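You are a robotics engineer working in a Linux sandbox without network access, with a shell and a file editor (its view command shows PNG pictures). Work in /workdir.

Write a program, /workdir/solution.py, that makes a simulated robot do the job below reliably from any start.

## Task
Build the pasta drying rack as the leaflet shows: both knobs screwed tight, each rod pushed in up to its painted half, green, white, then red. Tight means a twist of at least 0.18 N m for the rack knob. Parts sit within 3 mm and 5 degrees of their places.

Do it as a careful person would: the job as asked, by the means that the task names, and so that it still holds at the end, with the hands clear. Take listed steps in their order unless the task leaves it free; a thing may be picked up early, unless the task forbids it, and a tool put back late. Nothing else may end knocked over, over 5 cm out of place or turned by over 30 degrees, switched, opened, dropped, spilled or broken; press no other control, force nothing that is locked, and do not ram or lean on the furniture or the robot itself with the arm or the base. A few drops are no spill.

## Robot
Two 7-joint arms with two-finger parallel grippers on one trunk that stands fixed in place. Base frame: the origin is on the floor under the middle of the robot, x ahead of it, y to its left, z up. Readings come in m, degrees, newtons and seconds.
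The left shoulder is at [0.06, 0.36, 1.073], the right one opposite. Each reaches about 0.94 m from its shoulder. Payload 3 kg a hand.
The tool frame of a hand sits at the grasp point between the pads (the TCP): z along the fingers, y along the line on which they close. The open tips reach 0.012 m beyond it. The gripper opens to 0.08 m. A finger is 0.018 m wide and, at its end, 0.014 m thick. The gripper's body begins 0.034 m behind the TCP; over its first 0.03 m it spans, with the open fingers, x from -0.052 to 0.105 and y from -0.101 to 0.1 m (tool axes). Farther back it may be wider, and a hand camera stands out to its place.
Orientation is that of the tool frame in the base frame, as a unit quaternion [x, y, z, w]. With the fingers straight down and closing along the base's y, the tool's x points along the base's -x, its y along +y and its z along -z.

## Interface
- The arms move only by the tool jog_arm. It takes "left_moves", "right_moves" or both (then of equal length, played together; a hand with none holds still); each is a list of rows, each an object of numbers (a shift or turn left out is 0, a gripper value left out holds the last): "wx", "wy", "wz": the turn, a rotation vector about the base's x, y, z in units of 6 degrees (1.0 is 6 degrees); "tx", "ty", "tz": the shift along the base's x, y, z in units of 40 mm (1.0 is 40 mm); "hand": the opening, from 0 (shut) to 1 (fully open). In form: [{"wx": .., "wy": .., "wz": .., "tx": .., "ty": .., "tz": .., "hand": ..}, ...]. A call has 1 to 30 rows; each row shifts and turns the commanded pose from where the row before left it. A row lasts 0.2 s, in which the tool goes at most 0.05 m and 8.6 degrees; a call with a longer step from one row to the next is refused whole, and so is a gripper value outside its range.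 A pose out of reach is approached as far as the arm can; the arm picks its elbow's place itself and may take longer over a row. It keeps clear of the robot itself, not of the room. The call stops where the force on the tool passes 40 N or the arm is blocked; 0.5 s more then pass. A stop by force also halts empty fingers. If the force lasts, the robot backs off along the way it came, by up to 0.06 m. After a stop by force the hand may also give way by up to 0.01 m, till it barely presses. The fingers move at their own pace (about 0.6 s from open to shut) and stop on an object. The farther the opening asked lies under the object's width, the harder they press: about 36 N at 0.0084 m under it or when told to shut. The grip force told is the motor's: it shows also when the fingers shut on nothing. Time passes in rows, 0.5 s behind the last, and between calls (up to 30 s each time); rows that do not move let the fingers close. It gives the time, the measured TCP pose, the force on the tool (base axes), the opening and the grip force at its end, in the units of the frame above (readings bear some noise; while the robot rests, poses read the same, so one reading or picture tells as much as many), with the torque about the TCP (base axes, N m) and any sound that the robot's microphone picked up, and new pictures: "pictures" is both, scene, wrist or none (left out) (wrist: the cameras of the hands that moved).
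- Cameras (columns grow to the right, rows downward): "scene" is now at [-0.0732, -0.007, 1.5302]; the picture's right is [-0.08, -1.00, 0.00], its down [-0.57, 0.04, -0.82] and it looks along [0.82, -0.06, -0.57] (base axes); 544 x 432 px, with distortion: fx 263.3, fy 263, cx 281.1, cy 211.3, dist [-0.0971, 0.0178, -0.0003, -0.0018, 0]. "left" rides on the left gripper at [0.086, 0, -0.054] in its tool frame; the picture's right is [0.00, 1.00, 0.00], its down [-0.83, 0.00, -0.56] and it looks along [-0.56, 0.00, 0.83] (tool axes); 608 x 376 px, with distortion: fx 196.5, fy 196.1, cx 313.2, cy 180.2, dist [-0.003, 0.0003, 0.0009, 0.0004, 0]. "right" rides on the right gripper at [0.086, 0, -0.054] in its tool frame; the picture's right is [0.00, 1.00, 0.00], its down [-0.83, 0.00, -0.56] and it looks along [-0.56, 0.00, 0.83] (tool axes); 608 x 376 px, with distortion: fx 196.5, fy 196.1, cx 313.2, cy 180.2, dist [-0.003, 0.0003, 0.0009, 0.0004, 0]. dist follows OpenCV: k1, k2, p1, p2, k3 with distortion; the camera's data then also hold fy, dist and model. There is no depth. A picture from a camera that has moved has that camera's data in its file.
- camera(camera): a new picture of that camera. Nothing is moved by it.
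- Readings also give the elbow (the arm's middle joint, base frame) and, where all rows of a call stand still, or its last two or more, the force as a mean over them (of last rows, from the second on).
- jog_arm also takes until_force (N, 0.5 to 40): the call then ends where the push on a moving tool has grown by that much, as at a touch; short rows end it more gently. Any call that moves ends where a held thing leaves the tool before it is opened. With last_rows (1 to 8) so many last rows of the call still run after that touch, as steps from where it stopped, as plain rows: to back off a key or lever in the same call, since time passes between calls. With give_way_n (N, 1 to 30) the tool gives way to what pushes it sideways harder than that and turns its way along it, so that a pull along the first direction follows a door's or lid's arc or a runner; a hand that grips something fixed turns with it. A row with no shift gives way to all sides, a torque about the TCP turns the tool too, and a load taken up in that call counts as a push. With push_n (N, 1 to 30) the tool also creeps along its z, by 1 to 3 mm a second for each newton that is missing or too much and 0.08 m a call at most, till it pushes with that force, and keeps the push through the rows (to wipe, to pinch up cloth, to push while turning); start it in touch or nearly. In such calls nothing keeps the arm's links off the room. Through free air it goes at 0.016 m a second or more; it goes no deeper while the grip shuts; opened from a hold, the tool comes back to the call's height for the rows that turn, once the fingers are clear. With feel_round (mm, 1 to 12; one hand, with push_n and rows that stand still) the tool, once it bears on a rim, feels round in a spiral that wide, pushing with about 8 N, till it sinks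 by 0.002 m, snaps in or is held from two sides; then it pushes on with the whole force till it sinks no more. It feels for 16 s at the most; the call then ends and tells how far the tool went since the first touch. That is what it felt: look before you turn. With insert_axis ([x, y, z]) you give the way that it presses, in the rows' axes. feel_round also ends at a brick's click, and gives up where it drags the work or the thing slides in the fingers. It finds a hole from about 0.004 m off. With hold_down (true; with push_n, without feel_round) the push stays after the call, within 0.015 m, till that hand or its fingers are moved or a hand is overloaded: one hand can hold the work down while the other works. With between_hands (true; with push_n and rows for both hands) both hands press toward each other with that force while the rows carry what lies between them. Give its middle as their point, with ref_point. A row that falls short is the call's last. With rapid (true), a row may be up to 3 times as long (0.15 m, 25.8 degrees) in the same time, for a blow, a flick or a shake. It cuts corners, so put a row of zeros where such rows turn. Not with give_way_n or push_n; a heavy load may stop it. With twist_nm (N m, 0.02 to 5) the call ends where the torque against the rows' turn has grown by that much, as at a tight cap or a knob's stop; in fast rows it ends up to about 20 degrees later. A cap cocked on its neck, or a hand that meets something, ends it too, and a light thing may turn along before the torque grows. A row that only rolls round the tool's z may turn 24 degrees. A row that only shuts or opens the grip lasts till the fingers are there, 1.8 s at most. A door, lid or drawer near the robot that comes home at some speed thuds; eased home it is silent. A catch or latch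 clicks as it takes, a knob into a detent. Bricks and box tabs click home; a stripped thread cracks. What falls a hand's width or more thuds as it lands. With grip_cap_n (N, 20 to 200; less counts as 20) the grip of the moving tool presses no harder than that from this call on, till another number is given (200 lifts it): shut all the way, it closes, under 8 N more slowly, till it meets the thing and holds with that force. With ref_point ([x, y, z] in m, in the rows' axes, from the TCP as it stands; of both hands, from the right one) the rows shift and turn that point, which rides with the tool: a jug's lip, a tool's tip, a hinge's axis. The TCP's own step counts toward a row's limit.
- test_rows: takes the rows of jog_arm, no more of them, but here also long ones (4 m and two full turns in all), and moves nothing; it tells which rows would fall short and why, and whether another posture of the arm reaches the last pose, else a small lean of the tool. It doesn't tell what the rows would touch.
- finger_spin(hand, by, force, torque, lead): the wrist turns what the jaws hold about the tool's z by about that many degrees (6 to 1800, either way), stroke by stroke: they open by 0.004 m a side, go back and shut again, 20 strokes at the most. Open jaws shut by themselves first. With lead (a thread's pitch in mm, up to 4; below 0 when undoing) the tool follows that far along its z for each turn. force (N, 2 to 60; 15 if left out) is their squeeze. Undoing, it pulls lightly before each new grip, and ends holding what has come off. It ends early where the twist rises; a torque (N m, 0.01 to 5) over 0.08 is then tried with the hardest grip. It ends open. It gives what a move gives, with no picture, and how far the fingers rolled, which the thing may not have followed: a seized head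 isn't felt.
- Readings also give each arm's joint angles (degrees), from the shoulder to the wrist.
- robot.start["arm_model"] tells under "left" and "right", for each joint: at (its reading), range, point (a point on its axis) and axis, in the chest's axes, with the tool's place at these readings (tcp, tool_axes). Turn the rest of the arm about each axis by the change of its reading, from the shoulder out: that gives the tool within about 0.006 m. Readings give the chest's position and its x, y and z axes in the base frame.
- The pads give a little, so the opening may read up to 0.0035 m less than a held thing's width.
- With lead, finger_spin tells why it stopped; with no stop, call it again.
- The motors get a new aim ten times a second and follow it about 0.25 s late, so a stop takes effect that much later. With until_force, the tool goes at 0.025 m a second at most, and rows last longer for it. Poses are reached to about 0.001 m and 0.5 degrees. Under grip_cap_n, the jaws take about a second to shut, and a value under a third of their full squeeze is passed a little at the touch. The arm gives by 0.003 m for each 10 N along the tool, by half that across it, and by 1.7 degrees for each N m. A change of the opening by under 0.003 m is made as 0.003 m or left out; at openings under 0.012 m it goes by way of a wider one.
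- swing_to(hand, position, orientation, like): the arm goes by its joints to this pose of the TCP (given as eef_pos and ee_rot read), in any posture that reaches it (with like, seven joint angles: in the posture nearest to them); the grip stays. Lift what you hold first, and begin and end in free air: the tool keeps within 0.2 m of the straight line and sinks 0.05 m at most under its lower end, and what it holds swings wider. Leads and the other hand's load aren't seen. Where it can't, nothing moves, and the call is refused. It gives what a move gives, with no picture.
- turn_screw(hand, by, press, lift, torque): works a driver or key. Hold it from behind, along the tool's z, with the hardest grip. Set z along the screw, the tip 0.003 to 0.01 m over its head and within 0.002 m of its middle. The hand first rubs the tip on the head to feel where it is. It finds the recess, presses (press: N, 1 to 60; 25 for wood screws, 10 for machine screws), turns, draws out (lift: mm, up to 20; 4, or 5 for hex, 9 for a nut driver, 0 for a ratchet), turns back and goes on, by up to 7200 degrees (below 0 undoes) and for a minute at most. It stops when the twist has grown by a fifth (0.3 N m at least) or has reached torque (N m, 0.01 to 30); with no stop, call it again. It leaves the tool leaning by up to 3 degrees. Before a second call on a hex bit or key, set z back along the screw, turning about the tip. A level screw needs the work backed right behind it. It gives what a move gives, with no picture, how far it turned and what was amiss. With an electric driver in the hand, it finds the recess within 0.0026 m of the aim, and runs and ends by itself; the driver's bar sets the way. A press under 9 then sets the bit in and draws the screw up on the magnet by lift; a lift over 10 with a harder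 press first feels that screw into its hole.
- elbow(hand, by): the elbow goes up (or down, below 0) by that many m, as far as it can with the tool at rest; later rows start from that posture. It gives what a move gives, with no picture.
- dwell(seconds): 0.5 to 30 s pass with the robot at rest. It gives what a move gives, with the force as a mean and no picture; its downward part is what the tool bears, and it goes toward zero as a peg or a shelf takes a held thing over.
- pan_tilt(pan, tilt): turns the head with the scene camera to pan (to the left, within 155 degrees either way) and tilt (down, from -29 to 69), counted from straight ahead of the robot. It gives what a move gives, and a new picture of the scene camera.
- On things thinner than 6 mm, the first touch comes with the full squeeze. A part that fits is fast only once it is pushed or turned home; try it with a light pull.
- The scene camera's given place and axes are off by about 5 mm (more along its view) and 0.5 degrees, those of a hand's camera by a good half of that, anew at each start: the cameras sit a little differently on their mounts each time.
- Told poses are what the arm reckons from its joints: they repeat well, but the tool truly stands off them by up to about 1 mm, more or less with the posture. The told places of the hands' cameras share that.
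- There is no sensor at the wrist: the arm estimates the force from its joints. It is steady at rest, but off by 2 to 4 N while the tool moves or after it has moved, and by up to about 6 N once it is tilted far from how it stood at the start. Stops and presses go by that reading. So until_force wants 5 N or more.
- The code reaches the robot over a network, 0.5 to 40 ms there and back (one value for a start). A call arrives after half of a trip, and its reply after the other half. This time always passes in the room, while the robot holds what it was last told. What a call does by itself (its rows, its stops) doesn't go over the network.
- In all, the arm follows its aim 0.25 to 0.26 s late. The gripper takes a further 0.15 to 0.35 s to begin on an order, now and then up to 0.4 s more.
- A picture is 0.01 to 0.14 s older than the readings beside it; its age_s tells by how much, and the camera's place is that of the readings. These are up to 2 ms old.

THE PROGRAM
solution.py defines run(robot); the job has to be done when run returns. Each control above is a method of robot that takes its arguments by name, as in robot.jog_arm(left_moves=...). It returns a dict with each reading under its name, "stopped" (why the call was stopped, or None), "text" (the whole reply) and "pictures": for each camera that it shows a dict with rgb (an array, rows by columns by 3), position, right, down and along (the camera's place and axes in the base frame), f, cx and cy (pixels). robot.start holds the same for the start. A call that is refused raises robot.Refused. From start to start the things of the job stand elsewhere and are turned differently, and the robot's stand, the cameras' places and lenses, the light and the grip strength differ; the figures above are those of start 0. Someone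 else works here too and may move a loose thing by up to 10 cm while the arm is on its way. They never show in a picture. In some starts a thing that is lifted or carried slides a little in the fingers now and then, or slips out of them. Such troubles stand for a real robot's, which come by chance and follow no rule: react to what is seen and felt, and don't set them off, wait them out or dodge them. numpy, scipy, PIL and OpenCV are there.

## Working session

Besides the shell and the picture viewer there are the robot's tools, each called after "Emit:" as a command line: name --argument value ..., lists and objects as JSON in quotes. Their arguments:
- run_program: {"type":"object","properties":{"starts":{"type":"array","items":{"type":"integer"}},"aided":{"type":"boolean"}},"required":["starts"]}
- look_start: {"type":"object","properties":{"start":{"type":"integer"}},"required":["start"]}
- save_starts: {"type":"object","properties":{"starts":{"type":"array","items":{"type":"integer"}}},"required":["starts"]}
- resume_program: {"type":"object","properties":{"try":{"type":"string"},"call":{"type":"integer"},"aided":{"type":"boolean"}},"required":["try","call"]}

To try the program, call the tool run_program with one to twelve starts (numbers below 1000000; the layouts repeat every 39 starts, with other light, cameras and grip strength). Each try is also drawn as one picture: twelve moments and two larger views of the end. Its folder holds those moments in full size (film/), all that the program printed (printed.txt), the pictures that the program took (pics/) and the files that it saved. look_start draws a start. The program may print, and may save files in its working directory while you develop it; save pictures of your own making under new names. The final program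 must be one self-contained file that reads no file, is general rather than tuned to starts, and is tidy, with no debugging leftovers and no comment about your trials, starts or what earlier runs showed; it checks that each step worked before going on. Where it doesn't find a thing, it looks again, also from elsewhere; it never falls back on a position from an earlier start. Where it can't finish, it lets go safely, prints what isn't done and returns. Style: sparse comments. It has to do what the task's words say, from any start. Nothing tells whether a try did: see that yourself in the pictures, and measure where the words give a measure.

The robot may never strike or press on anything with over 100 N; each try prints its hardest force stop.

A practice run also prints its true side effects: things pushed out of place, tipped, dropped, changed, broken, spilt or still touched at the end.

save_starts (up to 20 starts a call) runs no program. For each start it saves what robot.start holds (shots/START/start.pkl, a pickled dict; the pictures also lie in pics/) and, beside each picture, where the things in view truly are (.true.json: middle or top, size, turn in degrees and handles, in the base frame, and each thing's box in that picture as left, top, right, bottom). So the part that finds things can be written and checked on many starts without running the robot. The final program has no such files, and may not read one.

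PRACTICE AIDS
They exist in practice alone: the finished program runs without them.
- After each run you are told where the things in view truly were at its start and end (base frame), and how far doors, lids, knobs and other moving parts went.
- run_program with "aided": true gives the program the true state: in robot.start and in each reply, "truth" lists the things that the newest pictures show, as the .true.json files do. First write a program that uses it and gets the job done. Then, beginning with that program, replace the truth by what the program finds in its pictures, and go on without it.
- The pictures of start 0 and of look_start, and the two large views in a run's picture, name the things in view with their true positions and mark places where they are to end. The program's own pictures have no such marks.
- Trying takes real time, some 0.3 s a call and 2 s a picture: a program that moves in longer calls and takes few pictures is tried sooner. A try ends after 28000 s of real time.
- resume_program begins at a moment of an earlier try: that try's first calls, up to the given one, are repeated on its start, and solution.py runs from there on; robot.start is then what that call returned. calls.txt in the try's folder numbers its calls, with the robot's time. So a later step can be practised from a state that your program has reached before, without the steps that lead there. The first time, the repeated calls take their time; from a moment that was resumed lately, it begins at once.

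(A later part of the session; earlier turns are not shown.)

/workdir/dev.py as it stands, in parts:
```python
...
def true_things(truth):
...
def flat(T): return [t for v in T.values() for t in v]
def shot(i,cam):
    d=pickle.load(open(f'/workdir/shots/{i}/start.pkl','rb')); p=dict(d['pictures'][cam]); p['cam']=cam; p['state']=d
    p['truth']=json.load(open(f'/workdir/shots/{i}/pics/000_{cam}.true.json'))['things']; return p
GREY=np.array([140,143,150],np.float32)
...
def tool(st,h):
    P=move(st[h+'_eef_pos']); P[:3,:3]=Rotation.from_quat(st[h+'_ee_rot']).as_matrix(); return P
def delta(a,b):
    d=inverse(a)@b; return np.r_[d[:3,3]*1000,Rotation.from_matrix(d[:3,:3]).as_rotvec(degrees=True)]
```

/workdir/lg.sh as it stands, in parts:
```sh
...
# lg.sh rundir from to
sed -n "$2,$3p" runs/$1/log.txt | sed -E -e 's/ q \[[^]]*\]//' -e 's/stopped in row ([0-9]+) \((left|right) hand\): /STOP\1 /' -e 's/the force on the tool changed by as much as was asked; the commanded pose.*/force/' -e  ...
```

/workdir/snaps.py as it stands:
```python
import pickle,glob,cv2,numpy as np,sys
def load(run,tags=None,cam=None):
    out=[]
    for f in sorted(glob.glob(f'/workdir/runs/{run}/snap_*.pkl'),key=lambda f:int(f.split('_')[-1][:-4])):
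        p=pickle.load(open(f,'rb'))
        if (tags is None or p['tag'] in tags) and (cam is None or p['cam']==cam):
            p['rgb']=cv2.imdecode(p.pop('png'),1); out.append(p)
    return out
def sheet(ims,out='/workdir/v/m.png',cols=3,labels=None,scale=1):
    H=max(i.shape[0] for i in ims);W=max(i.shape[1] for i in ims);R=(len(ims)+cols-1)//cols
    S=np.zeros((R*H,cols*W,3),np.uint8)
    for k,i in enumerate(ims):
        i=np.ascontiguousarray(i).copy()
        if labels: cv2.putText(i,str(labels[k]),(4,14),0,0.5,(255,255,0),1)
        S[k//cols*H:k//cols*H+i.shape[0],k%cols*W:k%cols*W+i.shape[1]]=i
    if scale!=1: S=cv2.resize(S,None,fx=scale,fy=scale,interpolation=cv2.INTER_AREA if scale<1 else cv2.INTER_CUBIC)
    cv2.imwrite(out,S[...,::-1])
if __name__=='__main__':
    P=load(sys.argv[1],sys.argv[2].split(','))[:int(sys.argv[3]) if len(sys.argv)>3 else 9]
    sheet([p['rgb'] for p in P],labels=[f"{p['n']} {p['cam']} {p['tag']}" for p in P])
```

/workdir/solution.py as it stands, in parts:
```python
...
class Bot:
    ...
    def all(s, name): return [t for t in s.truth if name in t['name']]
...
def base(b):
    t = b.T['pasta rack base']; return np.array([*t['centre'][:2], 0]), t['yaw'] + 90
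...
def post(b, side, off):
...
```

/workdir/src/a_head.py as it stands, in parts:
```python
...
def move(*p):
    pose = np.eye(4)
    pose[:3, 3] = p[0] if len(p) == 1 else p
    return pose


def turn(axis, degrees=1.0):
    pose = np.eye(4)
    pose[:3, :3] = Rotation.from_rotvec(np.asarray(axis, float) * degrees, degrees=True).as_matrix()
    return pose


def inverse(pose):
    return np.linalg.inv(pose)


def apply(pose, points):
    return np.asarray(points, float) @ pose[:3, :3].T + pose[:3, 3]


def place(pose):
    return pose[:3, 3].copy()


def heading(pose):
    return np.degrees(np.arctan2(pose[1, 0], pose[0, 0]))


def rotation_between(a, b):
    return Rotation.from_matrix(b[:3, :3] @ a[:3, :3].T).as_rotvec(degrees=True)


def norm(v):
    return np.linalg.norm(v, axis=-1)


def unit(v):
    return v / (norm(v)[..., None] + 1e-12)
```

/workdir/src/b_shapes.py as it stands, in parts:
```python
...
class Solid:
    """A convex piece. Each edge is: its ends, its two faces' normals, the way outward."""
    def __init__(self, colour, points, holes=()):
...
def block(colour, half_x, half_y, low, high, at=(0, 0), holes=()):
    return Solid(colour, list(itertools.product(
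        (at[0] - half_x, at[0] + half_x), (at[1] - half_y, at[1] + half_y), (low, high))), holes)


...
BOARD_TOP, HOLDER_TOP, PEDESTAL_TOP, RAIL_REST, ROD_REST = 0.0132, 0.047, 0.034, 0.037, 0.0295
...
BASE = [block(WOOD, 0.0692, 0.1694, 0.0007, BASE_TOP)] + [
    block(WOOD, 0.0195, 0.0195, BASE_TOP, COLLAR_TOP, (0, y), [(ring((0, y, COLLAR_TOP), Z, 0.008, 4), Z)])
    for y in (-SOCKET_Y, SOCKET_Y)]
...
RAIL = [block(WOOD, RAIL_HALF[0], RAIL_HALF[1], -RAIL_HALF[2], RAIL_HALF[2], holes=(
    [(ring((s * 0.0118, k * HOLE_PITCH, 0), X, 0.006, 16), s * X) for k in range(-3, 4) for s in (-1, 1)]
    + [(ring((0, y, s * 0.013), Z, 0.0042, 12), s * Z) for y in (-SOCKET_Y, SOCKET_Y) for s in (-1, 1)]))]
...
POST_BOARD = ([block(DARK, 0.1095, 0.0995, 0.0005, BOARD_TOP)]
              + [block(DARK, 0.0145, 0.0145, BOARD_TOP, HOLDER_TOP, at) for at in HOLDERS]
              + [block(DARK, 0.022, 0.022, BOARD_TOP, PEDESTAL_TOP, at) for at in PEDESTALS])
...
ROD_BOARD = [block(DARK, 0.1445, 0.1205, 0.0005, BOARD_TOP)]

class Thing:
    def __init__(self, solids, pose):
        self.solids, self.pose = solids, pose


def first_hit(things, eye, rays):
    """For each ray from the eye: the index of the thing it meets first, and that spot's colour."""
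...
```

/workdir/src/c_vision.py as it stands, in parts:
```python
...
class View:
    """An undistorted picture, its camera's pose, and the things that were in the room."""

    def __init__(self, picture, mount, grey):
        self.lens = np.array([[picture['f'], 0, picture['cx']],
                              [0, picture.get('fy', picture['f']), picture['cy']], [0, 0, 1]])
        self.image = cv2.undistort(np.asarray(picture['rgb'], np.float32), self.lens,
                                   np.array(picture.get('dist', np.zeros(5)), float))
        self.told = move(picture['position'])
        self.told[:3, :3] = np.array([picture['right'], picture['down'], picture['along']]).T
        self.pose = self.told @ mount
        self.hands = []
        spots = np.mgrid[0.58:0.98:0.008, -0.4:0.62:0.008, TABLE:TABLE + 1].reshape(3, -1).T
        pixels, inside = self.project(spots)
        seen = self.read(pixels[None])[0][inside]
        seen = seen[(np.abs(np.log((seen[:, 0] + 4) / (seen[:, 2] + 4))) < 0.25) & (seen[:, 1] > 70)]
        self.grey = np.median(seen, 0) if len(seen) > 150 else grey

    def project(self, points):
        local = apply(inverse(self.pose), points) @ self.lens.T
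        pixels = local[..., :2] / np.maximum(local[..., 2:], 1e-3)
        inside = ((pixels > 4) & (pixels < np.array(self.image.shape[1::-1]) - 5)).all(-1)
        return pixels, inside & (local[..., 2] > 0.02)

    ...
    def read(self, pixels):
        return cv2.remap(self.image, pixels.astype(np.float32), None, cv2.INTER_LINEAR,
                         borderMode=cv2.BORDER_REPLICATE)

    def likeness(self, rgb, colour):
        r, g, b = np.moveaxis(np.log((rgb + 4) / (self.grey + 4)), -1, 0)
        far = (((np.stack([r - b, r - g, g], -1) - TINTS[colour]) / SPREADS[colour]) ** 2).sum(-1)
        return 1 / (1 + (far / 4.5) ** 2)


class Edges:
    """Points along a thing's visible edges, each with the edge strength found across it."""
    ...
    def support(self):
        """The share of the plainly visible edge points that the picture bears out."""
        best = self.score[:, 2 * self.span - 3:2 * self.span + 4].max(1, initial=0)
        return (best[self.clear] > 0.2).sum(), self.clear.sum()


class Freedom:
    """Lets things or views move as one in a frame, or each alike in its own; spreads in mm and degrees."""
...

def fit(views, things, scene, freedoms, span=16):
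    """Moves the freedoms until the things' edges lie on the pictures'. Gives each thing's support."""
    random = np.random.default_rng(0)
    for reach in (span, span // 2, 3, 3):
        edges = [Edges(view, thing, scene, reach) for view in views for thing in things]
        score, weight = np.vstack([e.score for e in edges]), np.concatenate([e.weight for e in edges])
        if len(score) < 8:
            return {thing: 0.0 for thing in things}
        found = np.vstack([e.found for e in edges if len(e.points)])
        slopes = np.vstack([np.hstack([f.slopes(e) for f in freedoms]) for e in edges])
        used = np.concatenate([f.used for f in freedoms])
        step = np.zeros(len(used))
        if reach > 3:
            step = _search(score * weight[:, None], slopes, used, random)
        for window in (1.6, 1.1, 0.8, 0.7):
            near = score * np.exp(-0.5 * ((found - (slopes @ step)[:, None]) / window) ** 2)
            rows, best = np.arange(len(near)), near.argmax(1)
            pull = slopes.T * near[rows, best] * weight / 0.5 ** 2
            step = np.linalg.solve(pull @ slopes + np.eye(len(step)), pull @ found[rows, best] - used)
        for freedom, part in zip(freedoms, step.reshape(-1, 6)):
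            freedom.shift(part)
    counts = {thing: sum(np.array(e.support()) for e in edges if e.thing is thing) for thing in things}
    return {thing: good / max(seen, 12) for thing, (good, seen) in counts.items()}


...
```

```bash
cd /workdir
python3 - <<'EOF'
s=open('/workdir/src/c_vision.py').read()
s=s.replace('''    def __init__(self, picture, mount, grey):
''','''    def __init__(self, picture, pose, hands, grey):
        self.pose, self.hands = pose, hands
''').replace('''        self.told = move(picture['position'])
        self.told[:3, :3] = np.array([picture['right'], picture['down'], picture['along']]).T
        self.pose = self.told @ mount
        self.hands = []
''','').replace("its camera's pose, and the things that were in the room","its camera's pose, and where the grippers were")
open('/workdir/src/c_vision.py','w').write(s)
s=open('/workdir/src/b_shapes.py').read()
s=s.replace('''class Thing:''','''def gripper(opening):
    solids = [block(OTHER, 0.034, 0.102, -0.16, -0.033)]
    for side in (-1, 1):
        solids.append(block(BLACK, 0.009, 0.0053, -0.0072, 0.009, (0, side * (opening / 2 + 0.005))))
        for outline in ([(0.0104, 0.009), (0.0155, 0.009), (0.0104, -0.007), (0.018, -0.007)],
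                        [(0.0104, -0.007), (0.019, -0.007), (0.032, -0.024), (0.033, -0.036), (0.008, -0.036)]):
            solids.append(Solid(OTHER, [(x, side * (opening / 2 + y), z) for y, z in outline for x in (-0.009, 0.009)]))
    return solids


class Thing:''')
open('/workdir/src/b_shapes.py','w').write(s)
EOF
cat >> dev.py <<'EOF'
NOM=np.eye(4); NOM[:3]=[[0,-0.8267,-0.5626,0.086],[1,0,0,0],[0,-0.5626,0.8267,-0.054]]
def mkview(p,mount=None):
    h=p['cam']; st=p['state']; hands=[Thing(gripper(st[k+'_opening']),tool(st,k)) for k in (h,'left' if h=='right' else 'right')]
    v=View(p,tool(st,h)@(NOM if mount is None else mount),hands,GREY); v.tool=tool(st,h); v.h=h; v.truth=p['truth']; return v
def mount_of(v): return inverse(v.tool)@v.pose
EOF
cat > t7.py <<'EOF'
from dev import *
import collections
RUNS=[0,1,2,4,7,9,13,16]; mounts={}; res=collections.defaultdict(list)
for s in RUNS:
    A=load(f'010_start{s}',['survey','survey2','base']); T=true_things(A[1]['truth']); S=flat(T)
    L=[mkview(p) for p in A if p['cam']=='left'][:3]; R=[mkview(p) for p in A if p['cam']=='right'][:1]
    use=[t for t in S if 'drying' not in t.name]
    for V in (L,R):
        fr=[Freedom(V,[2.5,2.5,4,.2,.2,.2])]+[Freedom([t],[.3,.3,0,0,0,.3]) for t in use if 'base' not in t.name and 'rail' not in t.name]
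        r=fit(V,use,S,fr); mounts[s,V[0].h]=mount_of(V[0])
        # pads alone, rotation as found
        v=V[0]; keep=v.pose.copy(); r=fit([v],[v.hands[0]],S,[Freedom([v],[2.5,2.5,4,0,0,0])],span=8)
        print(s,v.h,delta(NOM,mounts[s,v.h]),'pads-truth',delta(keep,v.pose)[:3],'%.2f'%min(r.values())); v.pose=keep
    for v in L:
        t=v.hands[0]; e=Edges(v,t,S,3); ed=np.vstack([x.edges for x in t.solids]); k=e.score.argmax(1); mm=e.found[np.arange(len(k)),k]/norm(e.gain)*1000
        for i in np.flatnonzero(e.score.max(1)>0.3):
            mid=ed[e.edge[i],:2].mean(0)*1000; res[int(e.kind[i]),round(mid[0]),round(abs(mid[1])-40),round(mid[2])].append(mm[i])
pickle.dump(mounts,open('mounts.pkl','wb'))
for k in sorted(res): print(k,len(res[k]),'%.2f %.2f'%(np.median(res[k]),np.std(res[k])))
EOF
python3 t7.py
```

```text
0 left [ 0.99  0.41  0.25  0.16  0.03 -0.1 ] pads-truth [ 0.28 -0.35 -4.11] 0.56
0 right [-0.25  2.35 -1.63 -0.03 -0.2  -0.03] pads-truth [-0.46  0.15 -3.19] 0.61
1 left [ 0.56  2.13 -7.8  -0.09  0.23  0.07] pads-truth [-0.81  0.17 -3.73] 0.56
1 right [-1.01 -0.01 -1.85  0.09 -0.16 -0.11] pads-truth [-0.3  -0.92 -2.88] 0.57
2 left [-3.36 -3.68 -1.45 -0.06  0.3  -0.27] pads-truth [-1.13 -0.29 -2.3 ] 0.51
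2 right [ -1.18   0.92 -10.04  -0.12  -0.35   0.28] pads-truth [ 0.38 -1.54 -0.6 ] 0.50
4 left [ 0.62  0.41 -1.82 -0.04  0.35  0.2 ] pads-truth [-0.    0.45 -3.33] 0.56
4 right [ 0.68 -0.28 -0.29 -0.11  0.02 -0.23] pads-truth [-0.42 -0.32 -2.6 ] 0.62
7 left [ 0.26  2.98 -0.48  0.02  0.04  0.09] pads-truth [-0.16 -0.37 -3.64] 0.55
7 right [ 0.89 -1.6  -9.63 -0.03  0.27  0.26] pads-truth [-0.27 -0.6  -1.23] 0.51
9 left [-1.68  3.17  0.11 -0.18  0.12 -0.24] pads-truth [-0.69 -0.09 -3.98] 0.70
9 right [ 1.58  0.8   8.78 -0.01 -0.   -0.16] pads-truth [-0.82 -0.39 -2.13] 0.78
13 left [ 0.83  0.91  0.16  0.07  0.11 -0.11] pads-truth [ 0.34 -0.95 -2.75] 0.62
13 right [ 2.73 -1.4   0.12 -0.26  0.23  0.1 ] pads-truth [-0.91 -1.03 -0.31] 0.67
16 left [ 2.19 -0.69 -2.1  -0.06 -0.02  0.17] pads-truth [-0.8   0.84 -3.21] 0.62
16 right [-3.39  1.69 -3.96 -0.17 -0.    0.28] pads-truth [ 0.11 -1.34 -1.88] 0.61
(0, -9, 0, 1) 310 -0.64 0.58
(0, -9, 5, -7) 55 -0.72 0.60
(0, 0, 0, 9) 230 0.51 0.64
(0, 9, 5, 9) 242 0.30 0.49
(0, 9, 10, 1) 250 -0.67 0.47
(1, 0, 0, -7) 158 0.42 0.60
(1, 9, 0, 1) 310 -0.27 0.68
(1, 9, 5, -7) 102 -0.42 0.59
```

```bash
cd /workdir; sed -i 's/block(BLACK, 0.009, 0.0053, -0.0072, 0.009, (0, side \* (opening \/ 2 + 0.005)))/block(BLACK, 0.0086, 0.0048, -0.0068, 0.0094, (0.0003, side * (opening \/ 2 + 0.0047)))/; s/(0.0104, /(0.0096, /g' src/b_shapes.py; python3 t7.py | cut -d']' -f2- | tr '\n' ';'
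cat >> src/c_vision.py <<'EOF'

def search(views, solids, rest, around, reach, headings, scene=()):
    """Where a thing lying in the pose `rest` best matches the pictures' colours, near a place."""
    inner, outer, colours = [], [], []
    for solid in solids:
        corners = apply(rest, solid.edges[:, :2].reshape(-1, 3))
        low, high = corners.min(0), corners.max(0)
        if solid.colour == OTHER or any(solid is not s and s.radius > 3 * solid.radius for s in solids):
            continue
        half, middle = (high - low)[:2] / 2, (high + low)[:2] / 2
        angle = np.linspace(0, 2 * np.pi, 24, endpoint=False)
        rim = np.c_[np.cos(angle), np.sin(angle)]
        rim /= np.abs(rim).max(1, keepdims=True)
        height = np.full(len(rim), high[2] - min(0.007, (high[2] - low[2]) / 4))
        inner.append(np.c_[middle + rim * np.maximum(half - 0.008, half / 3), height])
        outer.append(np.c_[middle + rim * (half + 0.008), height])
        colours += [solid.colour] * len(rim)
    inner, outer, colours = np.vstack(inner), np.vstack(outer), np.array(colours)
    cell, level = 0.003, inner[:, 2].mean()
    size, border = int(reach / cell), int(np.abs(outer[:, :2]).max() * 1.5 / cell) + 2
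    ticks = np.arange(-size - border, size + border + 1) * cell
    grid = np.stack(np.meshgrid(around[0] + ticks, around[1] + ticks, [level], indexing='ij'), -1)[:, :, 0]
    maps = {colour: np.zeros(grid.shape[:2], np.float32) for colour in set(colours)}
    weight = np.full(grid.shape[:2], 1e-3, np.float32)
    for view in views:
        pixels, inside = view.project(grid)
        rays = grid[inside] - place(view.pose)
        inside[inside] = first_hit(view.hands + list(scene), place(view.pose), rays)[0] < 0
        weight += inside
        for colour in maps:
            maps[colour] += inside * view.likeness(view.read(pixels), colour)
    results = []
    for angle in headings:
        total = 0
        for points, sign in ((inner, 1), (outer, -0.7)):
            cells = np.rint(apply(turn(Z, angle), points)[:, :2] / cell).astype(int) + border
            for (i, j), colour in zip(cells, colours):
                window = np.s_[i:i + 2 * size + 1, j:j + 2 * size + 1]
                total = total + sign * maps[colour][window] / weight[window]
        i, j = np.unravel_index(total.argmax(), total.shape)
        spot = np.array([around[0] + (i - size) * cell, around[1] + (j - size) * cell, 0])
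        results.append((total[i, j] / len(inner), move(spot) @ turn(Z, angle) @ rest))
    return sorted(results, key=lambda r: -r[0])

EOF
cat > t8.py <<'EOF'
from dev import *
E={}
for i in range(39):
    ps=[shot(i,c) for c in ('left','right')]; V=[mkview(p) for p in ps]
    T=true_things(ps[0]['truth']+ps[1]['truth']); out=[]
    t0=time.time()
    for name,solids,z in (('base',BASE,0),('rail',RAIL,RAIL_REST),('post board',POST_BOARD,0),('rod board',ROD_BOARD,0)):
        sc,P=search(V,solids,move(0,0,TABLE+z),(0.78,0.1),0.5,range(-12,13,4))[0]
        d=delta(T[name][0].true,P) if name in T else np.zeros(6); out.append('%s %.2f %4.0f %4.0f %3.0f'%(name[:6],sc,d[0],d[1],d[5]))
    if i%3==0: print(i,' | '.join(out),'%.1fs'%(time.time()-t0))
EOF
python3 t8.py
```

```text
 pads-truth [-0.43  0.78 -1.24] 0.75; pads-truth [-0.54  0.57 -0.77] 0.70; pads-truth [-0.8   0.53 -1.71] 0.66; pads-truth [-0.82  0.03 -0.22] 0.76; pads-truth [-1.01  0.84 -1.29] 0.72; pads-truth [ 0.38 -0.47  0.5 ] 0.70; pads-truth [-0.06  0.91 -1.3 ] 0.69; pads-truth [-0.41  0.13 -0.84] 0.77; pads-truth [-0.53  0.32 -1.12] 0.65; pads-truth [-0.33  0.54 -0.18] 0.71; pads-truth [-0.63  0.37 -2.  ] 0.80; pads-truth [-1.15  0.72 -0.46] 0.74; pads-truth [ 0.3  -0.48 -1.04] 0.77; pads-truth [-0.92 -0.08  0.74] 0.75; pads-truth [-0.86  1.27 -1.32] 0.73; pads-truth [-0.45 -0.    0.95] 0.72;(0, -8, 0, 1) 354 -0.23 0.68;(0, -8, 5, -7) 170 -1.07 0.54;(0, 0, 0, 9) 227 0.53 0.61;(0, 0, 9, -7) 20 -0.99 0.11;(0, 0, 10, -7) 34 -0.96 0.11;(0, 9, 5, 9) 220 0.06 0.48;(0, 9, 9, 1) 90 -0.67 0.52;(0, 9, 10, 1) 282 -0.06 0.63;(1, 0, 0, -7) 162 0.32 0.58;(1, 9, 0, 1) 322 -0.23 0.71;(1, 9, 5, -7) 161 -0.84 0.55;0 base 0.76   -1   -2   0 | rail 0.60  119 -257   0 | post b 0.82   -3   -1   0 | rod bo 0.54   -3   -3  -3 1.0s
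3 base 0.87    0    0   0 | rail 0.64    8  -24   0 | post b 0.84   -6   -5   0 | rod bo 0.64    4    5   0 1.1s
6 base 0.81    2   -4   0 | rail 0.63    5  -28  -4 | post b 0.76    3   -3   0 | rod bo 0.65    0    0   0 1.1s
9 base 0.78   -6   -1   0 | rail 0.66  159   14   0 | post b 0.83   -9    1  -1 | rod bo 0.65   -9    5  -2 1.0s
12 base 0.80   -4    8   0 | rail 0.66    2    5   0 | post b 0.80    0    3   0 | rod bo 0.64   -4    6   1 1.0s
15 base 0.86   -4   -6   0 | rail 0.71    2   -3   0 | post b 0.85    0   -8   0 | rod bo 0.69    0   -7   0 1.0s
18 base 0.83    0    0   0 | rail 0.64    5  -28   0 | post b 0.87    0    0   0 | rod bo 0.63   -6   13   0 1.1s
21 base 0.79   -4    2   0 | rail 0.67    2  -28   0 | post b 0.81   -6    0   0 | rod bo 0.60   -5   -6  -3 1.1s
24 base 0.84   -1   -2   0 | rail 0.69    8    1   0 | post b 0.82   -5    1   2 | rod bo 0.61   -0    4   1 1.0s
27 base 0.76    0    0   0 | rail 0.72  165  -21   0 | post b 0.84    0    0   0 | rod bo 0.69    4  -10   0 1.1s
30 base 0.79    0    0   0 | rail 0.72  164  -32   0 | post b 0.79    0    0   0 | rod bo 0.72    4   -9   0 1.1s
33 base 0.73    2    0   0 | rail 0.75    8    0   0 | post b 0.83    0    0   0 | rod bo 0.63    3    2   0 1.0s
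36 base 0.85  -10   -5   0 | rail 0.71  155  -23   0 | post b 0.86   -6  -10   0 | rod bo 0.64  -12   -0   0 1.2s
```

```bash
cd /workdir; grep -n "^58[0-9] \|^59[0-4] " runs/010_start7/log.txt | sed -E 's/ q \[[^]]*\]//' | cut -c1-170; grep -B1 -A1 -h "^58[5-9] " runs/010_start7/log.txt | grep rod | cut -c1-100; grep -h -B3 -A2 "left the tool" runs/006_start0/log.txt runs/006_start0/printed.txt 2>/dev/null | sed -E 's/ q \[[^]]*\]//' | cut -c1-220 | head; python3 - <<'EOF'
from snaps import *
P=[p for p in load('010_start7') if 583<p['n']<594]+[p for p in load('010_start9') if 24<p['n']<31]
sheet([p['rgb'][60:376,130:480] for p in P],labels=[f"{p['n']} {p['tag']}" for p in P],cols=4)
EOF
```

```text
596:581 t797 r  [652.5 52.0 1088.3] e [-0.5 -0.5 0.2] [0.1 -0.2 -0.0] F [1 2 2] Tz 0.15 o79.7 
613:584 t800 r  [470.0 -420.7 1080.7] e [0.0 -0.7 0.7] [0.2 -0.1 0.1] F [2 -0 -1] Tz 0.06 o79.7 
614:585 t804 l  [682.7 3.9 858.9] e [-0.6 -0.1 0.4] [0.1 0.1 0.7] F [0 1 -1] Tz 0.28 o23.0 
616:587 t806 l  [683.1 4.0 789.0] e [-0.2 -0.0 0.5] [0.1 0.1 0.7] F [1 0 -2] Tz 0.36 o23.0 
617:588 t808 l grip [682.3 2.3 789.8] e [-1.0 -1.7 1.3] [0.2 0.1 -0.5] F [-1 -2 -1] Tz -0.24 o14.1 
618:590 t809 l lift [682.6 2.4 828.9] e [-0.7 -1.6 0.4] [-0.1 0.0 -0.3] F [1 -3 -1] Tz -0.36 o14.1 
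619:592 t812 l  [722.1 160.1 977.5] e [-0.2 -0.6 1.0] [0.1 0.2 0.4] F [0 -1 -0] Tz 0.21 o13.8 
622:594 t813 l off [-0.     -0.0035 -0.    ] [722.1 157.2 977.1] e [-0.2 -0.0 0.6] [0.1 0.2 0.4] F [-1 -2 0] Tz 0.3 o13.8 
     white drying rod [0.741, -0.032, 0.785] -122.0 93 [0.769, 0.801]
18 t80 l  [659.7 297.5 868.7] e [-0.3 -0.5 -0.3] [0.2 1.1 0.1] F [1 -1 0] Tz 0.06 o56.1 
20 t81 l  [660.2 297.3 808.8] e [0.2 -0.7 -0.2] [0.3 1.1 0.2] F [-0 -0 1] Tz 0.02 o56.1 
21 t82 l grip [660.2 297.5 808.5] e [0.2 -0.5 -0.5] [0.3 1.1 0.1] F [0 -0 0] Tz 0.0 o31.9 
22 t84 l  [660.1 297.8 987.6] e [0.1 -0.2 -41.4] [0.3 1.3 0.2] F [0 -1 -1] Tz 0.24 o0.0 stopped in row 5 (left hand): the held thing left the tool; the commanded pose is now the measured one
    rack knob [0.66, 0.378, 0.807] y-90 t0 z[0.794, 0.821]; rack knob [0.662, 0.296, 0.807] y-85 t0 z[0.794, 0.821]
24 t86 l  [820.0 172.6 1029.8] e [0.0 -0.4 -0.2] [-0.0 -0.1 -0.1] F [1 -2 0] Tz 0.04 o0.0 
```

View /workdir/v/m.png

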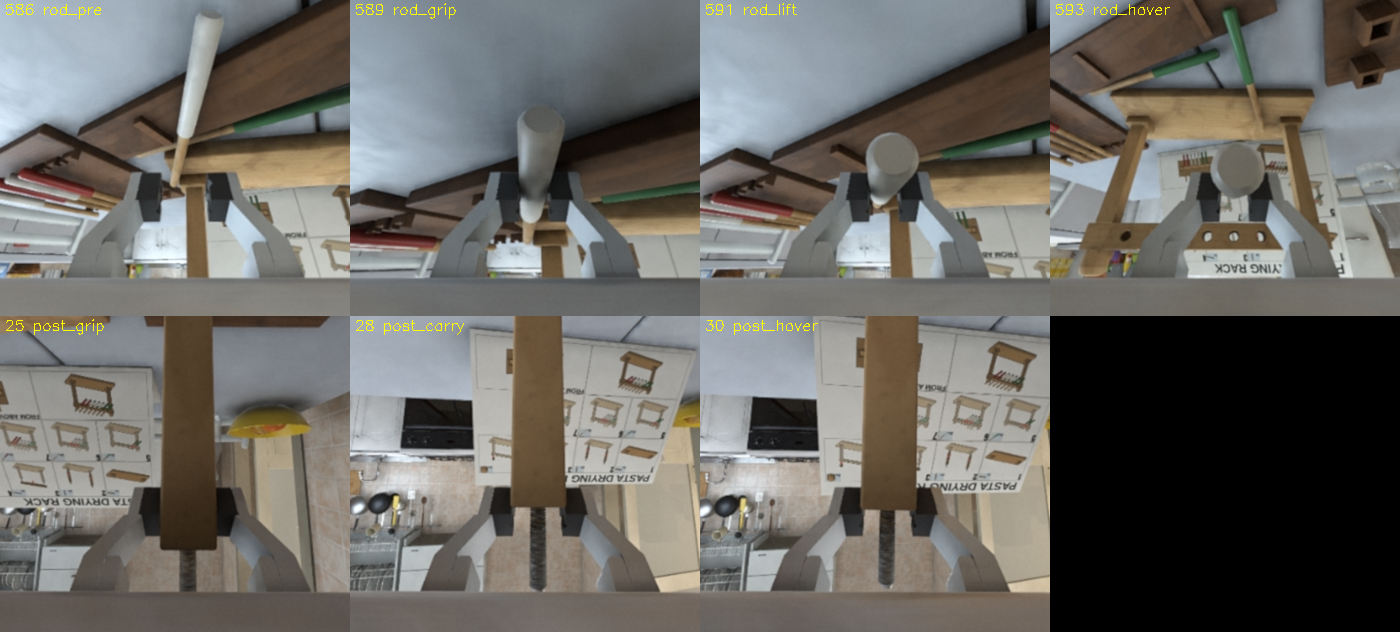

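```bash
cd /workdir
python3 - <<'EOF'
s=open('/workdir/src/c_vision.py').read()
s=s.replace('''        """The share of the plainly visible edge points that the picture bears out."""
        best = self.score[:, 2 * self.span - 3:2 * self.span + 4].max(1, initial=0)
        return (best[self.clear] > 0.2).sum(), self.clear.sum()
''','''        """For each of the thing's axes: the plain edge points that the picture bears out, and all."""
        borne = self.score[:, 2 * self.span - 3:2 * self.span + 4].max(1, initial=0) > 0.2
        share = unit(self.gain @ self.thing.pose[:3, :3]) ** 2 * self.clear[:, None]
        return np.array([borne @ share, share.sum(0)])
''')
s=s.replace('''def fit(views, things, scene, freedoms, span=16):''','''def fit(views, things, scene, freedoms, span=16, pads=False):''')
s=s.replace('''for view in views for thing in things]
''','''for view in views for thing in things + view.hands[:pads]]
''')
s=s.replace('''    counts = {thing: sum(np.array(e.support()) for e in edges if e.thing is thing) for thing in things}
    return {thing: good / max(seen, 12) for thing, (good, seen) in counts.items()}
''','''    return {thing: _share(*sum(e.support() for e in edges if e.thing is thing)) for thing in things}


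def _share(borne, seen):
    return min(borne.sum() / max(seen.sum(), 12), ((borne + 2) / (seen + 2)).min() + 0.15)
''')
open('/workdir/src/c_vision.py','w').write(s)
EOF
cat > src/d_arm.py <<'EOF'

# ---------------------------------------------------------------- arms

class Failed(Exception):
    """A step did not work out and may be tried again."""


def tool_pose(position, yaw=0, lean=0, side=0):
    """Fingers down, then leaning their tips forward and to the left, then turned about the vertical."""
    return move(position) @ turn(Z, yaw) @ turn(X, side) @ turn(Y, 180 - lean)


def raised(pose, height):
    return move(0, 0, height) @ pose


class Arm:
    def __init__(self, job, name, side):
        self.job, self.name = job, name
        self.shoulder = np.array([0.06, 0.36 * side, 1.073])
        self.rest = tool_pose((0.48, 0.45 * side, 1.1))
        self.aim = self.pose
        self.held = self.grip = None
        self.grey = np.array([140, 143, 150], np.float32)
        picture = job.state['pictures'][name]
        camera = move(picture['position'])
        camera[:3, :3] = np.array([picture['right'], picture['down'], picture['along']]).T
        self.mount = inverse(self.pose) @ camera

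    @property
    def pose(self):
        pose = move(self.job.state[self.name + '_eef_pos'])
        pose[:3, :3] = Rotation.from_quat(self.job.state[self.name + '_ee_rot']).as_matrix()
        return pose

    @property
    def opening(self):
        return self.job.state[self.name + '_opening']

    def spare(self, *poses):
        """How much reach is left at the farthest of these poses."""
        def left_over(pose):
            wrist = apply(pose, -0.207 * Z) - self.shoulder
            along = wrist @ pose[:3, 2]
            return 0.716 - np.hypot(along, norm(wrist - along * pose[:3, 2]) - 0.088)
        return min(map(left_over, poses))

    def choose(self, holds, poses):
        """The first hold on a part that reaches all its poses with ease, else the one that reaches best."""
        return max(holds, key=lambda hold: min(0.015, self.spare(*(pose @ hold for pose in poses))))

    def bearing(self, point):
        return np.degrees(np.arctan2(*(point - self.shoulder)[1::-1]))

    def rows(self, poses, step=0.048, spin=8.4):
        rows = []
        for pose in poses:
            shift, rotation = place(pose) - place(self.aim), rotation_between(self.aim, pose)
            count = int(np.ceil(max(norm(shift) / step, norm(rotation) / spin, 1)))
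            values = np.r_[shift / 0.04, rotation / 6] / count
            rows += [dict(zip(('tx', 'ty', 'tz', 'wx', 'wy', 'wz'), values.tolist())) for _ in range(count)]
            self.aim = pose
        return rows

    def jog(self, rows, **options):
        """Plays rows. False if they ended at the touch or twist that was asked for."""
        for first in range(0, len(rows), 30):
            reply = self.job.call('jog_arm', **{self.name + '_moves': rows[first:first + 30]}, **options)
            if self.held:
                self.held.pose = self.pose @ self.grip
            short = 'out of reach' in reply['text']
            if reply['stopped'] or short:
                self.aim = self.pose
                if 'left the tool' in reply['text']:
                    self.held = None
                    raise Failed('a part slipped out of the fingers')
                if short or 'asked' not in reply['text']:
                    raise Failed(f"the {self.name} arm {'fell short' if short else 'was stopped'}")
                return False
        return True

    def go(self, *poses, step=0.048, spin=8.4, opening=None, **options):
        rows = self.rows(poses, step, spin)
        if opening is not None:
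            rows[0]['hand'] = opening / 0.08
        return self.jog(rows, **options)

    def correction(self, wanted):
        """The aim that brings the measured pose to the wanted one."""
        aim = turn(rotation_between(self.pose, wanted)) @ self.aim
        aim[:3, 3] = place(self.aim) + place(wanted) - place(self.pose)
        return aim

    def bring(self, *poses, **options):
        """Moves the held part through poses of its own."""
        return self.go(*(pose @ inverse(self.grip) for pose in poses), **options)

    def adjust(self, pose):
        self.go(self.correction(pose @ inverse(self.grip)), step=0.01, spin=3)

    def slide(self, shift, **options):
        return self.go(move(shift) @ self.aim, **options)

    def press(self, shift, force, step=0.004):
        """Goes straight on until it touches. True if it did."""
        start = self.aim
        if self.slide(shift, step=step, until_force=force):
            return False
        self.aim = move(unit(shift) * ((place(self.pose) - place(start)) @ unit(shift))) @ start
        return True

    def fingers(self, opening):
        self.jog([{'hand': opening / 0.08}])

    def release(self, opening):
        self.held = None
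        self.fingers(opening)

    def swing(self, pose):
        """Goes by its joints to a pose in free air, ending in the arm's plain posture."""
        self.job.call('swing_to', hand=self.name, position=place(pose).tolist(), like=[10, 10, 0, 110, 0, 50, 10],
                      orientation=Rotation.from_matrix(pose[:3, :3]).as_quat().tolist())
        self.aim = self.pose

    def look(self):
        picture = self.job.robot.camera(camera=self.name)['pictures'][self.name]
        arms = sorted((self.job.left, self.job.right), key=lambda arm: arm is not self)
        hands = [Thing(gripper(arm.opening), arm.pose) for arm in arms]
        view = View(picture, self.pose @ self.mount, hands, self.grey)
        self.grey = view.grey
        return view

EOF
cat > src/e_job.py <<'EOF'

# ---------------------------------------------------------------- the job

SEEN = 0.5
ROD_ORDER = [GREEN] * 2 + [WHITE] * 3 + [RED] * 2
NUDGES = [np.array([x, y, 0]) * 0.003 for x, y in ((0, 0), (0, 0), (1, 0), (-1, 0), (0, 1), (0, -1))]
THREAD_PITCH = 0.00125


def carry_along(group, pose):
    change = pose @ inverse(group[0].pose)
    for thing in group:
        thing.pose = change @ thing.pose


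def level(pose):
    return move(place(pose)) @ turn(Z, heading(pose))


class Job:
    def __init__(self, robot):
        self.robot, self.state = robot, robot.start
        self.left, self.right = Arm(self, 'left', 1), Arm(self, 'right', -1)
        self.base = Thing(BASE, move(0, 0, TABLE))
        self.post_board = Thing(POST_BOARD, move(0, 0, TABLE))
        self.rail_board = Thing(RAIL_BOARD, move(0, 0, TABLE))
        self.rod_board = Thing(ROD_BOARD, move(0, 0, TABLE))
        self.posts = [Thing(POST, move(*at, TABLE + HOLDER_TOP - TENON)) for at in HOLDERS]
        self.knobs = [Thing(KNOB, move(*at, TABLE + PEDESTAL_TOP)) for at in PEDESTALS]
        self.rail = Thing(RAIL, move(0, 0, TABLE + RAIL_REST))
        self.rods = []
        self.rack = [self.base]
        self.groups = [self.rack, [self.post_board, *self.posts, *self.knobs],
                       [self.rod_board], [self.rail_board, self.rail]]

    def call(self, name, **arguments):
        self.state = getattr(self.robot, name)(**arguments)
        return self.state

    @property
    def scene(self):
        return [self.base, self.post_board, self.rail_board, self.rod_board, self.rail,
                *self.posts, *self.knobs, *self.rods]

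    def regroup(self, part, group=None):
        for other in self.groups:
            if part in other:
                other.remove(part)
        if group is not None:
            group.append(part)

    # ---- finding things

    def align(self, views, group, spreads, span=16):
        """Fits a group as one piece. Keeps the result only if the pictures bear it out."""
        before = group[0].pose
        support = fit(views, group, self.scene, [Freedom(group, spreads, before)], span)
        if max(support[thing] for thing in group[:4]) > SEEN and (support[group[0]] > SEEN or group is self.rack):
            return True
        carry_along(group, before)
        return False

    def find(self, views, group, around, reach):
        """Searches the table for a group that stands on its first member."""
        lead = group[0]
        before = lead.pose
        in_the_way = [self.base] if lead is self.rail_board else []
        for _, pose in search(views, lead.solids, move(0, 0, TABLE), around, reach, range(-30, 31, 3), in_the_way)[:3]:
            carry_along(group, pose)
            if self.align(views, group, (8, 12, 0, 0, 0, 1.5), 20):
                return True
        carry_along(group, before)
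        return False

    def survey(self):
        """Finds the kit, and from several sides of it how the hand cameras sit on their mounts."""
        left, right = self.left, self.right
        right.go(tool_pose((0.56, -0.25, 1.1), 10), opening=0.08)
        left.go(tool_pose((0.6, 0.2, 1.1)), opening=0.08)
        shots = {left: [left.look()], right: [right.look()]}
        for views in shots.values():
            fit(views, [], [], [Freedom(views, (2.5, 2.5, 5, 0, 0, 0))], 12, pads=True)
        self.keep_mounts(shots)
        missing = self.groups
        for y in (None, 0.35, 0.05):
            if y is not None:
                left.go(tool_pose((0.58, y, 1.16)))
                shots[left].append(left.look())
            missing = [g for g in missing if not self.find(shots[left] + shots[right], g, (0.78, 0.1), 0.5)]
            if not missing:
                break
        else:
            raise Failed('the kit was not found')
        x, y, _ = place(self.base.pose)
        for arm, at, yaw, lean in ((left, (x - 0.16, y + 0.12, 1.06), -50, 12), (right, (x - 0.2, y - 0.26, 1.03), 50, 15),
                                   (right, (x - 0.24, y - 0.36, 1.0), -10, 10), (left, (x - 0.17, y + 0.03, 1.02), 45, 10)):
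            arm.go(tool_pose(at, yaw, lean))
            shots[arm].append(arm.look())
        views = shots[left] + shots[right]
        freedoms = ([Freedom(own, (1.5, 1.5, 2, 0.25, 0.25, 0.25)) for own in shots.values()]
                    + [Freedom(group, (3, 3, 0, 0, 0, 0.5), group[0].pose) for group in self.groups]
                    + [Freedom([self.rail], (1, 2, 0, 0, 0, 0.3))]
                    + [Freedom([view], (0.3, 0.3, 0.3, 0.05, 0.05, 0.05)) for view in views])
        fit(views, [t for t in self.scene if t not in self.knobs], self.scene, freedoms, 8, pads=True)
        for view, own in zip(views, freedoms[-len(views):]):
            own.shift(-own.used)
        self.keep_mounts(shots)
        right.go(right.rest)

    @staticmethod
    def keep_mounts(shots):
        for arm, views in shots.items():
            arm.mount = inverse(views[0].hands[0].pose) @ views[0].pose

    def overview(self):
        """Looks at the base and the post board from above."""
        x, y, _ = place(self.base.pose)
        self.left.go(tool_pose((x - 0.19, y + 0.14, 1.08), 0, 15))
        views = [self.left.look()]
        for group in (self.rack, self.groups[1], self.groups[3]):
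            if not (self.align(views, group, (4, 4, 0, 0, 0, 1.5)) or self.find(views, group, place(group[0].pose), 0.14)):
                raise Failed('something has been moved out of sight')
        return views

    def see_rack(self, views):
        if not (self.align(views, self.rack, (3, 3, 0.3, 0.1, 0.1, 1)) or self.align(views, self.rack, (12, 12, 0, 0, 0, 4), 28)):
            raise Failed('the rack is not where it was')

    # ---- handling parts

    def pick(self, arm, part, hold, opening, width, spreads, above=0.05):
        """Comes down on a part, looking once more just before, and grips it."""
        for _ in range(3):
            before = place(part.pose)
            arm.go(raised(part.pose @ hold, above), opening=opening)
            if not self.align([arm.look()], [part], spreads, 24):
                raise Failed('a part is not where it was')
            if norm(place(part.pose) - before) < 0.005:
                break
        near = arm.correction(raised(part.pose @ hold, 0.025))
        arm.go(near, raised(near, -0.025), step=0.0125)
        arm.fingers(0)
        if abs(arm.opening - width) > 0.0035:
            arm.fingers(opening)
            raise Failed('the grip missed')
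        off = inverse(part.pose @ hold) @ arm.pose
        arm.held, arm.grip = part, inverse(hold @ move(off[0, 3], 0, off[2, 3]) @ turn(Y, rotation_between(np.eye(4), off)[1]))
        self.regroup(part)

    def see_grip(self, arm, views):
        """Measures how the part lies in the fingers now."""
        part, before = arm.held, arm.held.pose
        support = fit(views, [part], self.scene, [Freedom([part], (8, 0.5, 8, 0.3, 4, 0.3), arm.pose)], 28)[part]
        change = inverse(arm.pose) @ part.pose @ inverse(arm.grip)
        if support < SEEN or (norm(place(change)) < 0.003 and norm(rotation_between(np.eye(4), change)) < 1.5):
            part.pose = before
            support = fit(views, [part], self.scene, [Freedom([part], (0.4, 0.4, 0.4, 0.2, 0.3, 0.2), arm.pose)], 8)[part]
        if support < 0.35:
            part.pose = before
            raise Failed('the held part cannot be made out')
        arm.grip = inverse(arm.pose) @ part.pose

    def put_down(self, arm, seat, hover, measure):
        """Lowers the held part from above into its seat, feeling about if it lands on the rim."""
        part = arm.held
        for nudge in NUDGES:
            measure()
            arm.adjust(move(nudge + hover * Z) @ seat())
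            start = arm.aim
            for force in (6, 9):
                arm.press((seat()[2, 3] - part.pose[2, 3] - 0.005) * Z, force)
                left_over = part.pose[2, 3] - seat()[2, 3]
                if left_over < 0.003:
                    return
                if left_over > hover - 0.018:
                    break
            arm.go(start, step=0.015)
        raise Failed('a part does not go in')

    # ---- the base

    def socket(self, side):
        return self.base.pose @ move(0, side * SOCKET_Y, SOCKET_FLOOR)

    def rail_seat(self):
        return self.base.pose @ move(0, 0, SOCKET_FLOOR + POST_TOP + RAIL_HALF[2])

    def draw_base_near(self):
        """Slides the base toward the robot until the rail can be set on it."""
        arm = self.left
        hover = lambda: raised(self.rail_seat(), 0.05) @ RAIL_HOLD
        if arm.spare(hover()) > 0.002:
            return
        x, y, _ = place(self.base.pose)
        way = [tool_pose((x - 0.14, y, 1.05), -80), tool_pose((x - 0.11, y, 1.0), -170, -20)]
        arm.go(*way, opening=0.06)
        for _ in range(4):
            pull = 0.006 - arm.spare(hover())
            touch = self.base.pose @ tool_pose((-0.03, 0, BASE_TOP + 0.015), -170, -32)
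            arm.go(raised(touch, 0.06), raised(touch, 0.012))
            arm.press(-0.022 * Z, 6, 0.003)
            arm.slide(-0.011 * Z, step=0.004)
            end = move(-pull * X) @ arm.aim
            end[:3, :3] = turn(Z, -heading(self.base.pose))[:3, :3] @ end[:3, :3]
            arm.go(end, step=0.005, spin=1)
            arm.slide(0.14 * Z - 0.03 * X)
            self.base.pose = move(-0.8 * pull * X) @ self.base.pose
            self.see_rack([arm.look()])
            if arm.spare(hover()) > 0.002:
                break
        arm.go(*way[::-1], opening=0.08)
        if arm.spare(hover()) < 0:
            raise Failed('the base stays out of reach')

    # ---- posts

    def set_post(self, post, side):
        arm = self.left
        seat = lambda: self.socket(side)
        if not arm.held:
            self.overview()
            holds = [tool_pose((0, 0, POST_TOP + 0.017), yaw, lean) for lean in (15, 22, 29, 36, 42) for yaw in (-15, -30)]
            hold = arm.choose(holds, [post.pose, raised(post.pose, 0.075), seat(), raised(seat(), 0.06)])
            arm.go(move(-0.06, 0, 0.08) @ post.pose @ hold, opening=0.04)
            self.pick(arm, post, hold, 0.04, 0.005, (4, 4, 0.3, 0.3, 0.3, 1))
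            arm.slide(0.075 * Z, step=0.015)
            self.see_grip(arm, [arm.look()])
            height = seat()[2, 3] + 0.075 - post.pose[2, 3]
            arm.bring(move(-0.03, -0.07, height) @ level(post.pose), move(-0.04, 0, 0.075) @ seat())
        arm.bring(raised(seat(), 0.06))

        def measure():
            views = [arm.look()]
            self.see_grip(arm, views)
            self.see_rack(views)
        self.put_down(arm, seat, 0.041, measure)
        arm.release(0.04)
        post.pose = seat()
        arm.slide(0.05 * Z - 0.015 * X, step=0.02)
        self.confirm([arm.look()], post, seat, (1, 1, 8, 0.5, 0.5, 1))

    def confirm(self, views, part, seat, spreads):
        """Checks that a part sits at its place, and from then on counts it to the rack."""
        self.see_rack(views)
        part.pose = seat()
        if not self.align(views, [part], spreads) or norm(place(part.pose) - place(seat())) > 0.003:
            raise Failed('a part does not sit at its place')
        part.pose = seat()
        self.regroup(part, self.rack)

    # ---- rail

    def set_rail(self):
        arm, eye, rail = self.left, self.right, self.rail
        if not arm.held:
            self.overview()
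            arm.go(tool_pose(place(rail.pose) + 0.22 * Z - 0.03 * X, 45), raised(rail.pose, 0.15) @ tool_pose((0, 0, 0), 90),
                   opening=0.048)
            self.pick(arm, rail, RAIL_HOLD, 0.048, 0.026, (3, 4, 0.3, 0, 0, 1), 0.08)
            arm.slide(0.05 * Z, step=0.0125)
            self.see_grip(arm, [arm.look()])
            arm.bring(raised(level(rail.pose), self.rail_seat()[2, 3] + 0.06 - rail.pose[2, 3]))
        arm.bring(raised(self.rail_seat(), 0.05))
        eye.go(self.base.pose @ tool_pose((-0.15, -0.26, 0.32), 45, 40))

        def measure():
            views = [arm.look(), eye.look()]
            self.see_rack(views)
            self.see_grip(arm, views)
            fit(views, self.rack + [rail], self.scene,
                [Freedom(self.rack, (1, 1, 0.3, 0.1, 0.1, 0.3), self.base.pose), Freedom([rail], (1, 0.3, 1, 0.1, 0.3, 0.1), arm.pose),
                 Freedom(views[1:], (1, 1, 1, 0.15, 0.15, 0.15))], 8)
            arm.grip = inverse(arm.pose) @ rail.pose
        self.put_down(arm, self.rail_seat, 0.047, measure)
        arm.release(0.048)
        rail.pose = self.rail_seat()
        at = place(arm.aim)
        arm.go(move(-0.01, 0.01, 0.06) @ arm.aim, tool_pose(at + [-0.15, 0.1, 0.09], 45), tool_pose(at + [-0.2, 0.12, 0.1], 0, 15),
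               opening=0.048)
        self.confirm([arm.look(), eye.look()], rail, self.rail_seat, (1, 1, 8, 1.5, 0.5, 0.5))
        eye.go(eye.rest)

EOF
cat > src/x_run.py <<'EOF'

def run(robot):
    job = Job(robot)
    job.survey()
    job.draw_base_near()
    job.set_post(job.posts[0], -1)
    job.set_post(job.posts[1], 1)
    job.set_rail()
EOF
sed -i 's/^THREAD_PITCH = 0.00125/THREAD_PITCH = 0.00125\nRAIL_HOLD = tool_pose((0, HOLE_PITCH \/ 2, 0.009), 90, -35)/' src/e_job.py
cat > devlog.py <<'EOF'

# ======================================================== development logging
import pickle, time, traceback, sys
def say(*a):
    with open('log.txt', 'a') as f: print(*a, file=f)
def fm(v, k=1): return '[' + ' '.join(('%.' + str(k) + 'f') % x for x in v) + ']'
class Spy:
    def __init__(s, robot): s.r = robot; s.start = robot.start; s.n = 0; s.last = robot.start; s.truth = {}; s.Refused = robot.Refused; s.job = None
    def where(s):
        f = sys._getframe(2); out = []
        while f:
            if isinstance(f.f_locals.get('self'), Job) and f.f_code.co_name not in ('call', 'attempt', 'build'): out.append(f.f_code.co_name)
            f = f.f_back
        return '/'.join(out[::-1][-2:])
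    def __getattr__(s, name):
        def f(**kw):
            L = getattr(s.r, name)(**kw); s.n += 1; tag = s.where()
            if name == 'camera':
                h = kw['camera']; p = dict(L['pictures'][h]); p.update(cam=h, tag=tag, n=s.n, truth=L.get('truth'))
                p['state'] = {k: v for k, v in s.last.items() if k not in ('pictures', 'arm_model', 'truth')}
                p['png'] = cv2.imencode('.png', p.pop('rgb'))[1]
                j = s.job; p['mount'] = getattr(j, h).mount; p['scene'] = [(label(t), t.pose) for t in j.scene]
                pickle.dump(p, open('snap_%03d.pkl' % s.n, 'wb'))
                if L.get('truth'): s.truth = L['truth']
                say(s.n, 'look', h, tag)
                return L
            s.last = L; h = kw.get('hand') or ('left' if 'left_moves' in kw else 'right')
            known = ('t:', 'left_', 'right_', 'chest', 'head', 'left joints allow', 'right joints allow')
            extra = ' | '.join(l for l in L['text'].split('\n') if not l.startswith(known))
            aim = getattr(s.job, h).aim; R = np.eye(4); R[:3, :3] = Rotation.from_quat(L[h + '_ee_rot']).as_matrix(); p = np.array(L[h + '_eef_pos'])
            say(s.n, 't%.0f' % L['t'], h[0], tag, fm(p * 1000), 'e', fm((p - place(aim)) * 1000), fm(rotation_between(aim, R)), 'F', fm(L[h + '_contact_force'], 0),
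                'Tz', L[h + '_wrist_torque'][2], 'o%.1f' % (L[h + '_opening'] * 1000), 'q', fm(L[h + '_joint angles'], 0), extra)
            return L
        return f
def label(t):
    for k, v in dict(base=BASE, post=POST, rail=RAIL, knob=KNOB, green=ROD[GREEN], white=ROD[WHITE], red=ROD[RED], pboard=POST_BOARD, rboard=RAIL_BOARD, dboard=ROD_BOARD).items():
        if t.solids is v: return k
TRUE = dict(base='pasta rack base', post='rack post', rail='rack rail', knob='rack knob', green='green drying rod', white='white drying rod', red='red drying rod', pboard='post board', rboard='rail board', dboard='rod board')
def error(t):
    k = label(t); T = [x for x in SPY.truth if x['name'] == TRUE[k]]
    c = apply(t.pose, Z * dict(post=0.1145, knob=0.0135).get(k, 0))
    if not T: return fm(c * 1000, 0) + ' %.1f' % heading(t.pose)
    x = min(T, key=lambda x: norm(np.array(x['centre']) - c)); d = (c - x['centre']) * 1000
    if k == 'base' or 'board' in k: d = d[:2]
    return 'err' + fm(d) + ('' if k == 'knob' else ' %.1f' % ((heading(t.pose) - x['yaw'] - 90 + 45) % 90 - 45)) + (' tilt%d' % x['tilt'] if x['tilt'] % 90 else '')
_fit = fit
def fit(views, things, scene, freedoms, *a, **kw):
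    t0 = time.process_time(); before = [t.pose for t in things]; r = _fit(views, things, scene, freedoms, *a, **kw)
    say('      fit %.1fs' % (time.process_time() - t0), '; '.join('%s %.2f d%.1f %s' % (label(t), r[t], norm(place(t.pose) - place(b)) * 1000, error(t)) for t, b in list(zip(things, before))[:7]))
    return r
_init = Job.__init__
def _spy_init(self, robot): robot.job = self; _init(self, robot)
Job.__init__ = _spy_init
_failed = Failed.__init__
def _say_failed(self, *a): say('FAILED', *a); _failed(self, *a)
Failed.__init__ = _say_failed
_run = run
def run(robot):
    global SPY
    SPY = Spy(robot)
    try: _run(SPY)
    except Exception as e:
        say(traceback.format_exc()); print('CRASH', repr(e)[:100], 'at call', SPY.n)
    for a in (SPY.job.left, SPY.job.right): say('mount', a.name, fm(place(a.mount) * 1000))
EOF
cat > mk.sh <<'EOF'
#!/bin/bash
cd /workdir; cat src/[a-z]_*.py > solution.py
[ "$1" = final ] || cat devlog.py >> solution.py
python3 -m py_compile solution.py && wc -l solution.py
EOF
chmod +x mk.sh; ./mk.sh; grep -h -o "stopped in row.*" runs/010_start*/log.txt | sed -E 's/row [0-9]+/row/; s/(left|right) hand//' | cut -c1-230 | sort | uniq -c | sort -rn | head
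```

```text
885 solution.py
    408 stopped in row (): the torque grew by the amount asked; the commanded pose is now the measured one
     46 stopped in row (): the force on the tool changed by as much as was asked; the commanded pose now lies on the row's line, as far along as the tool got
      4 stopped in row (): the held thing left the tool; the commanded pose is now the measured one
```

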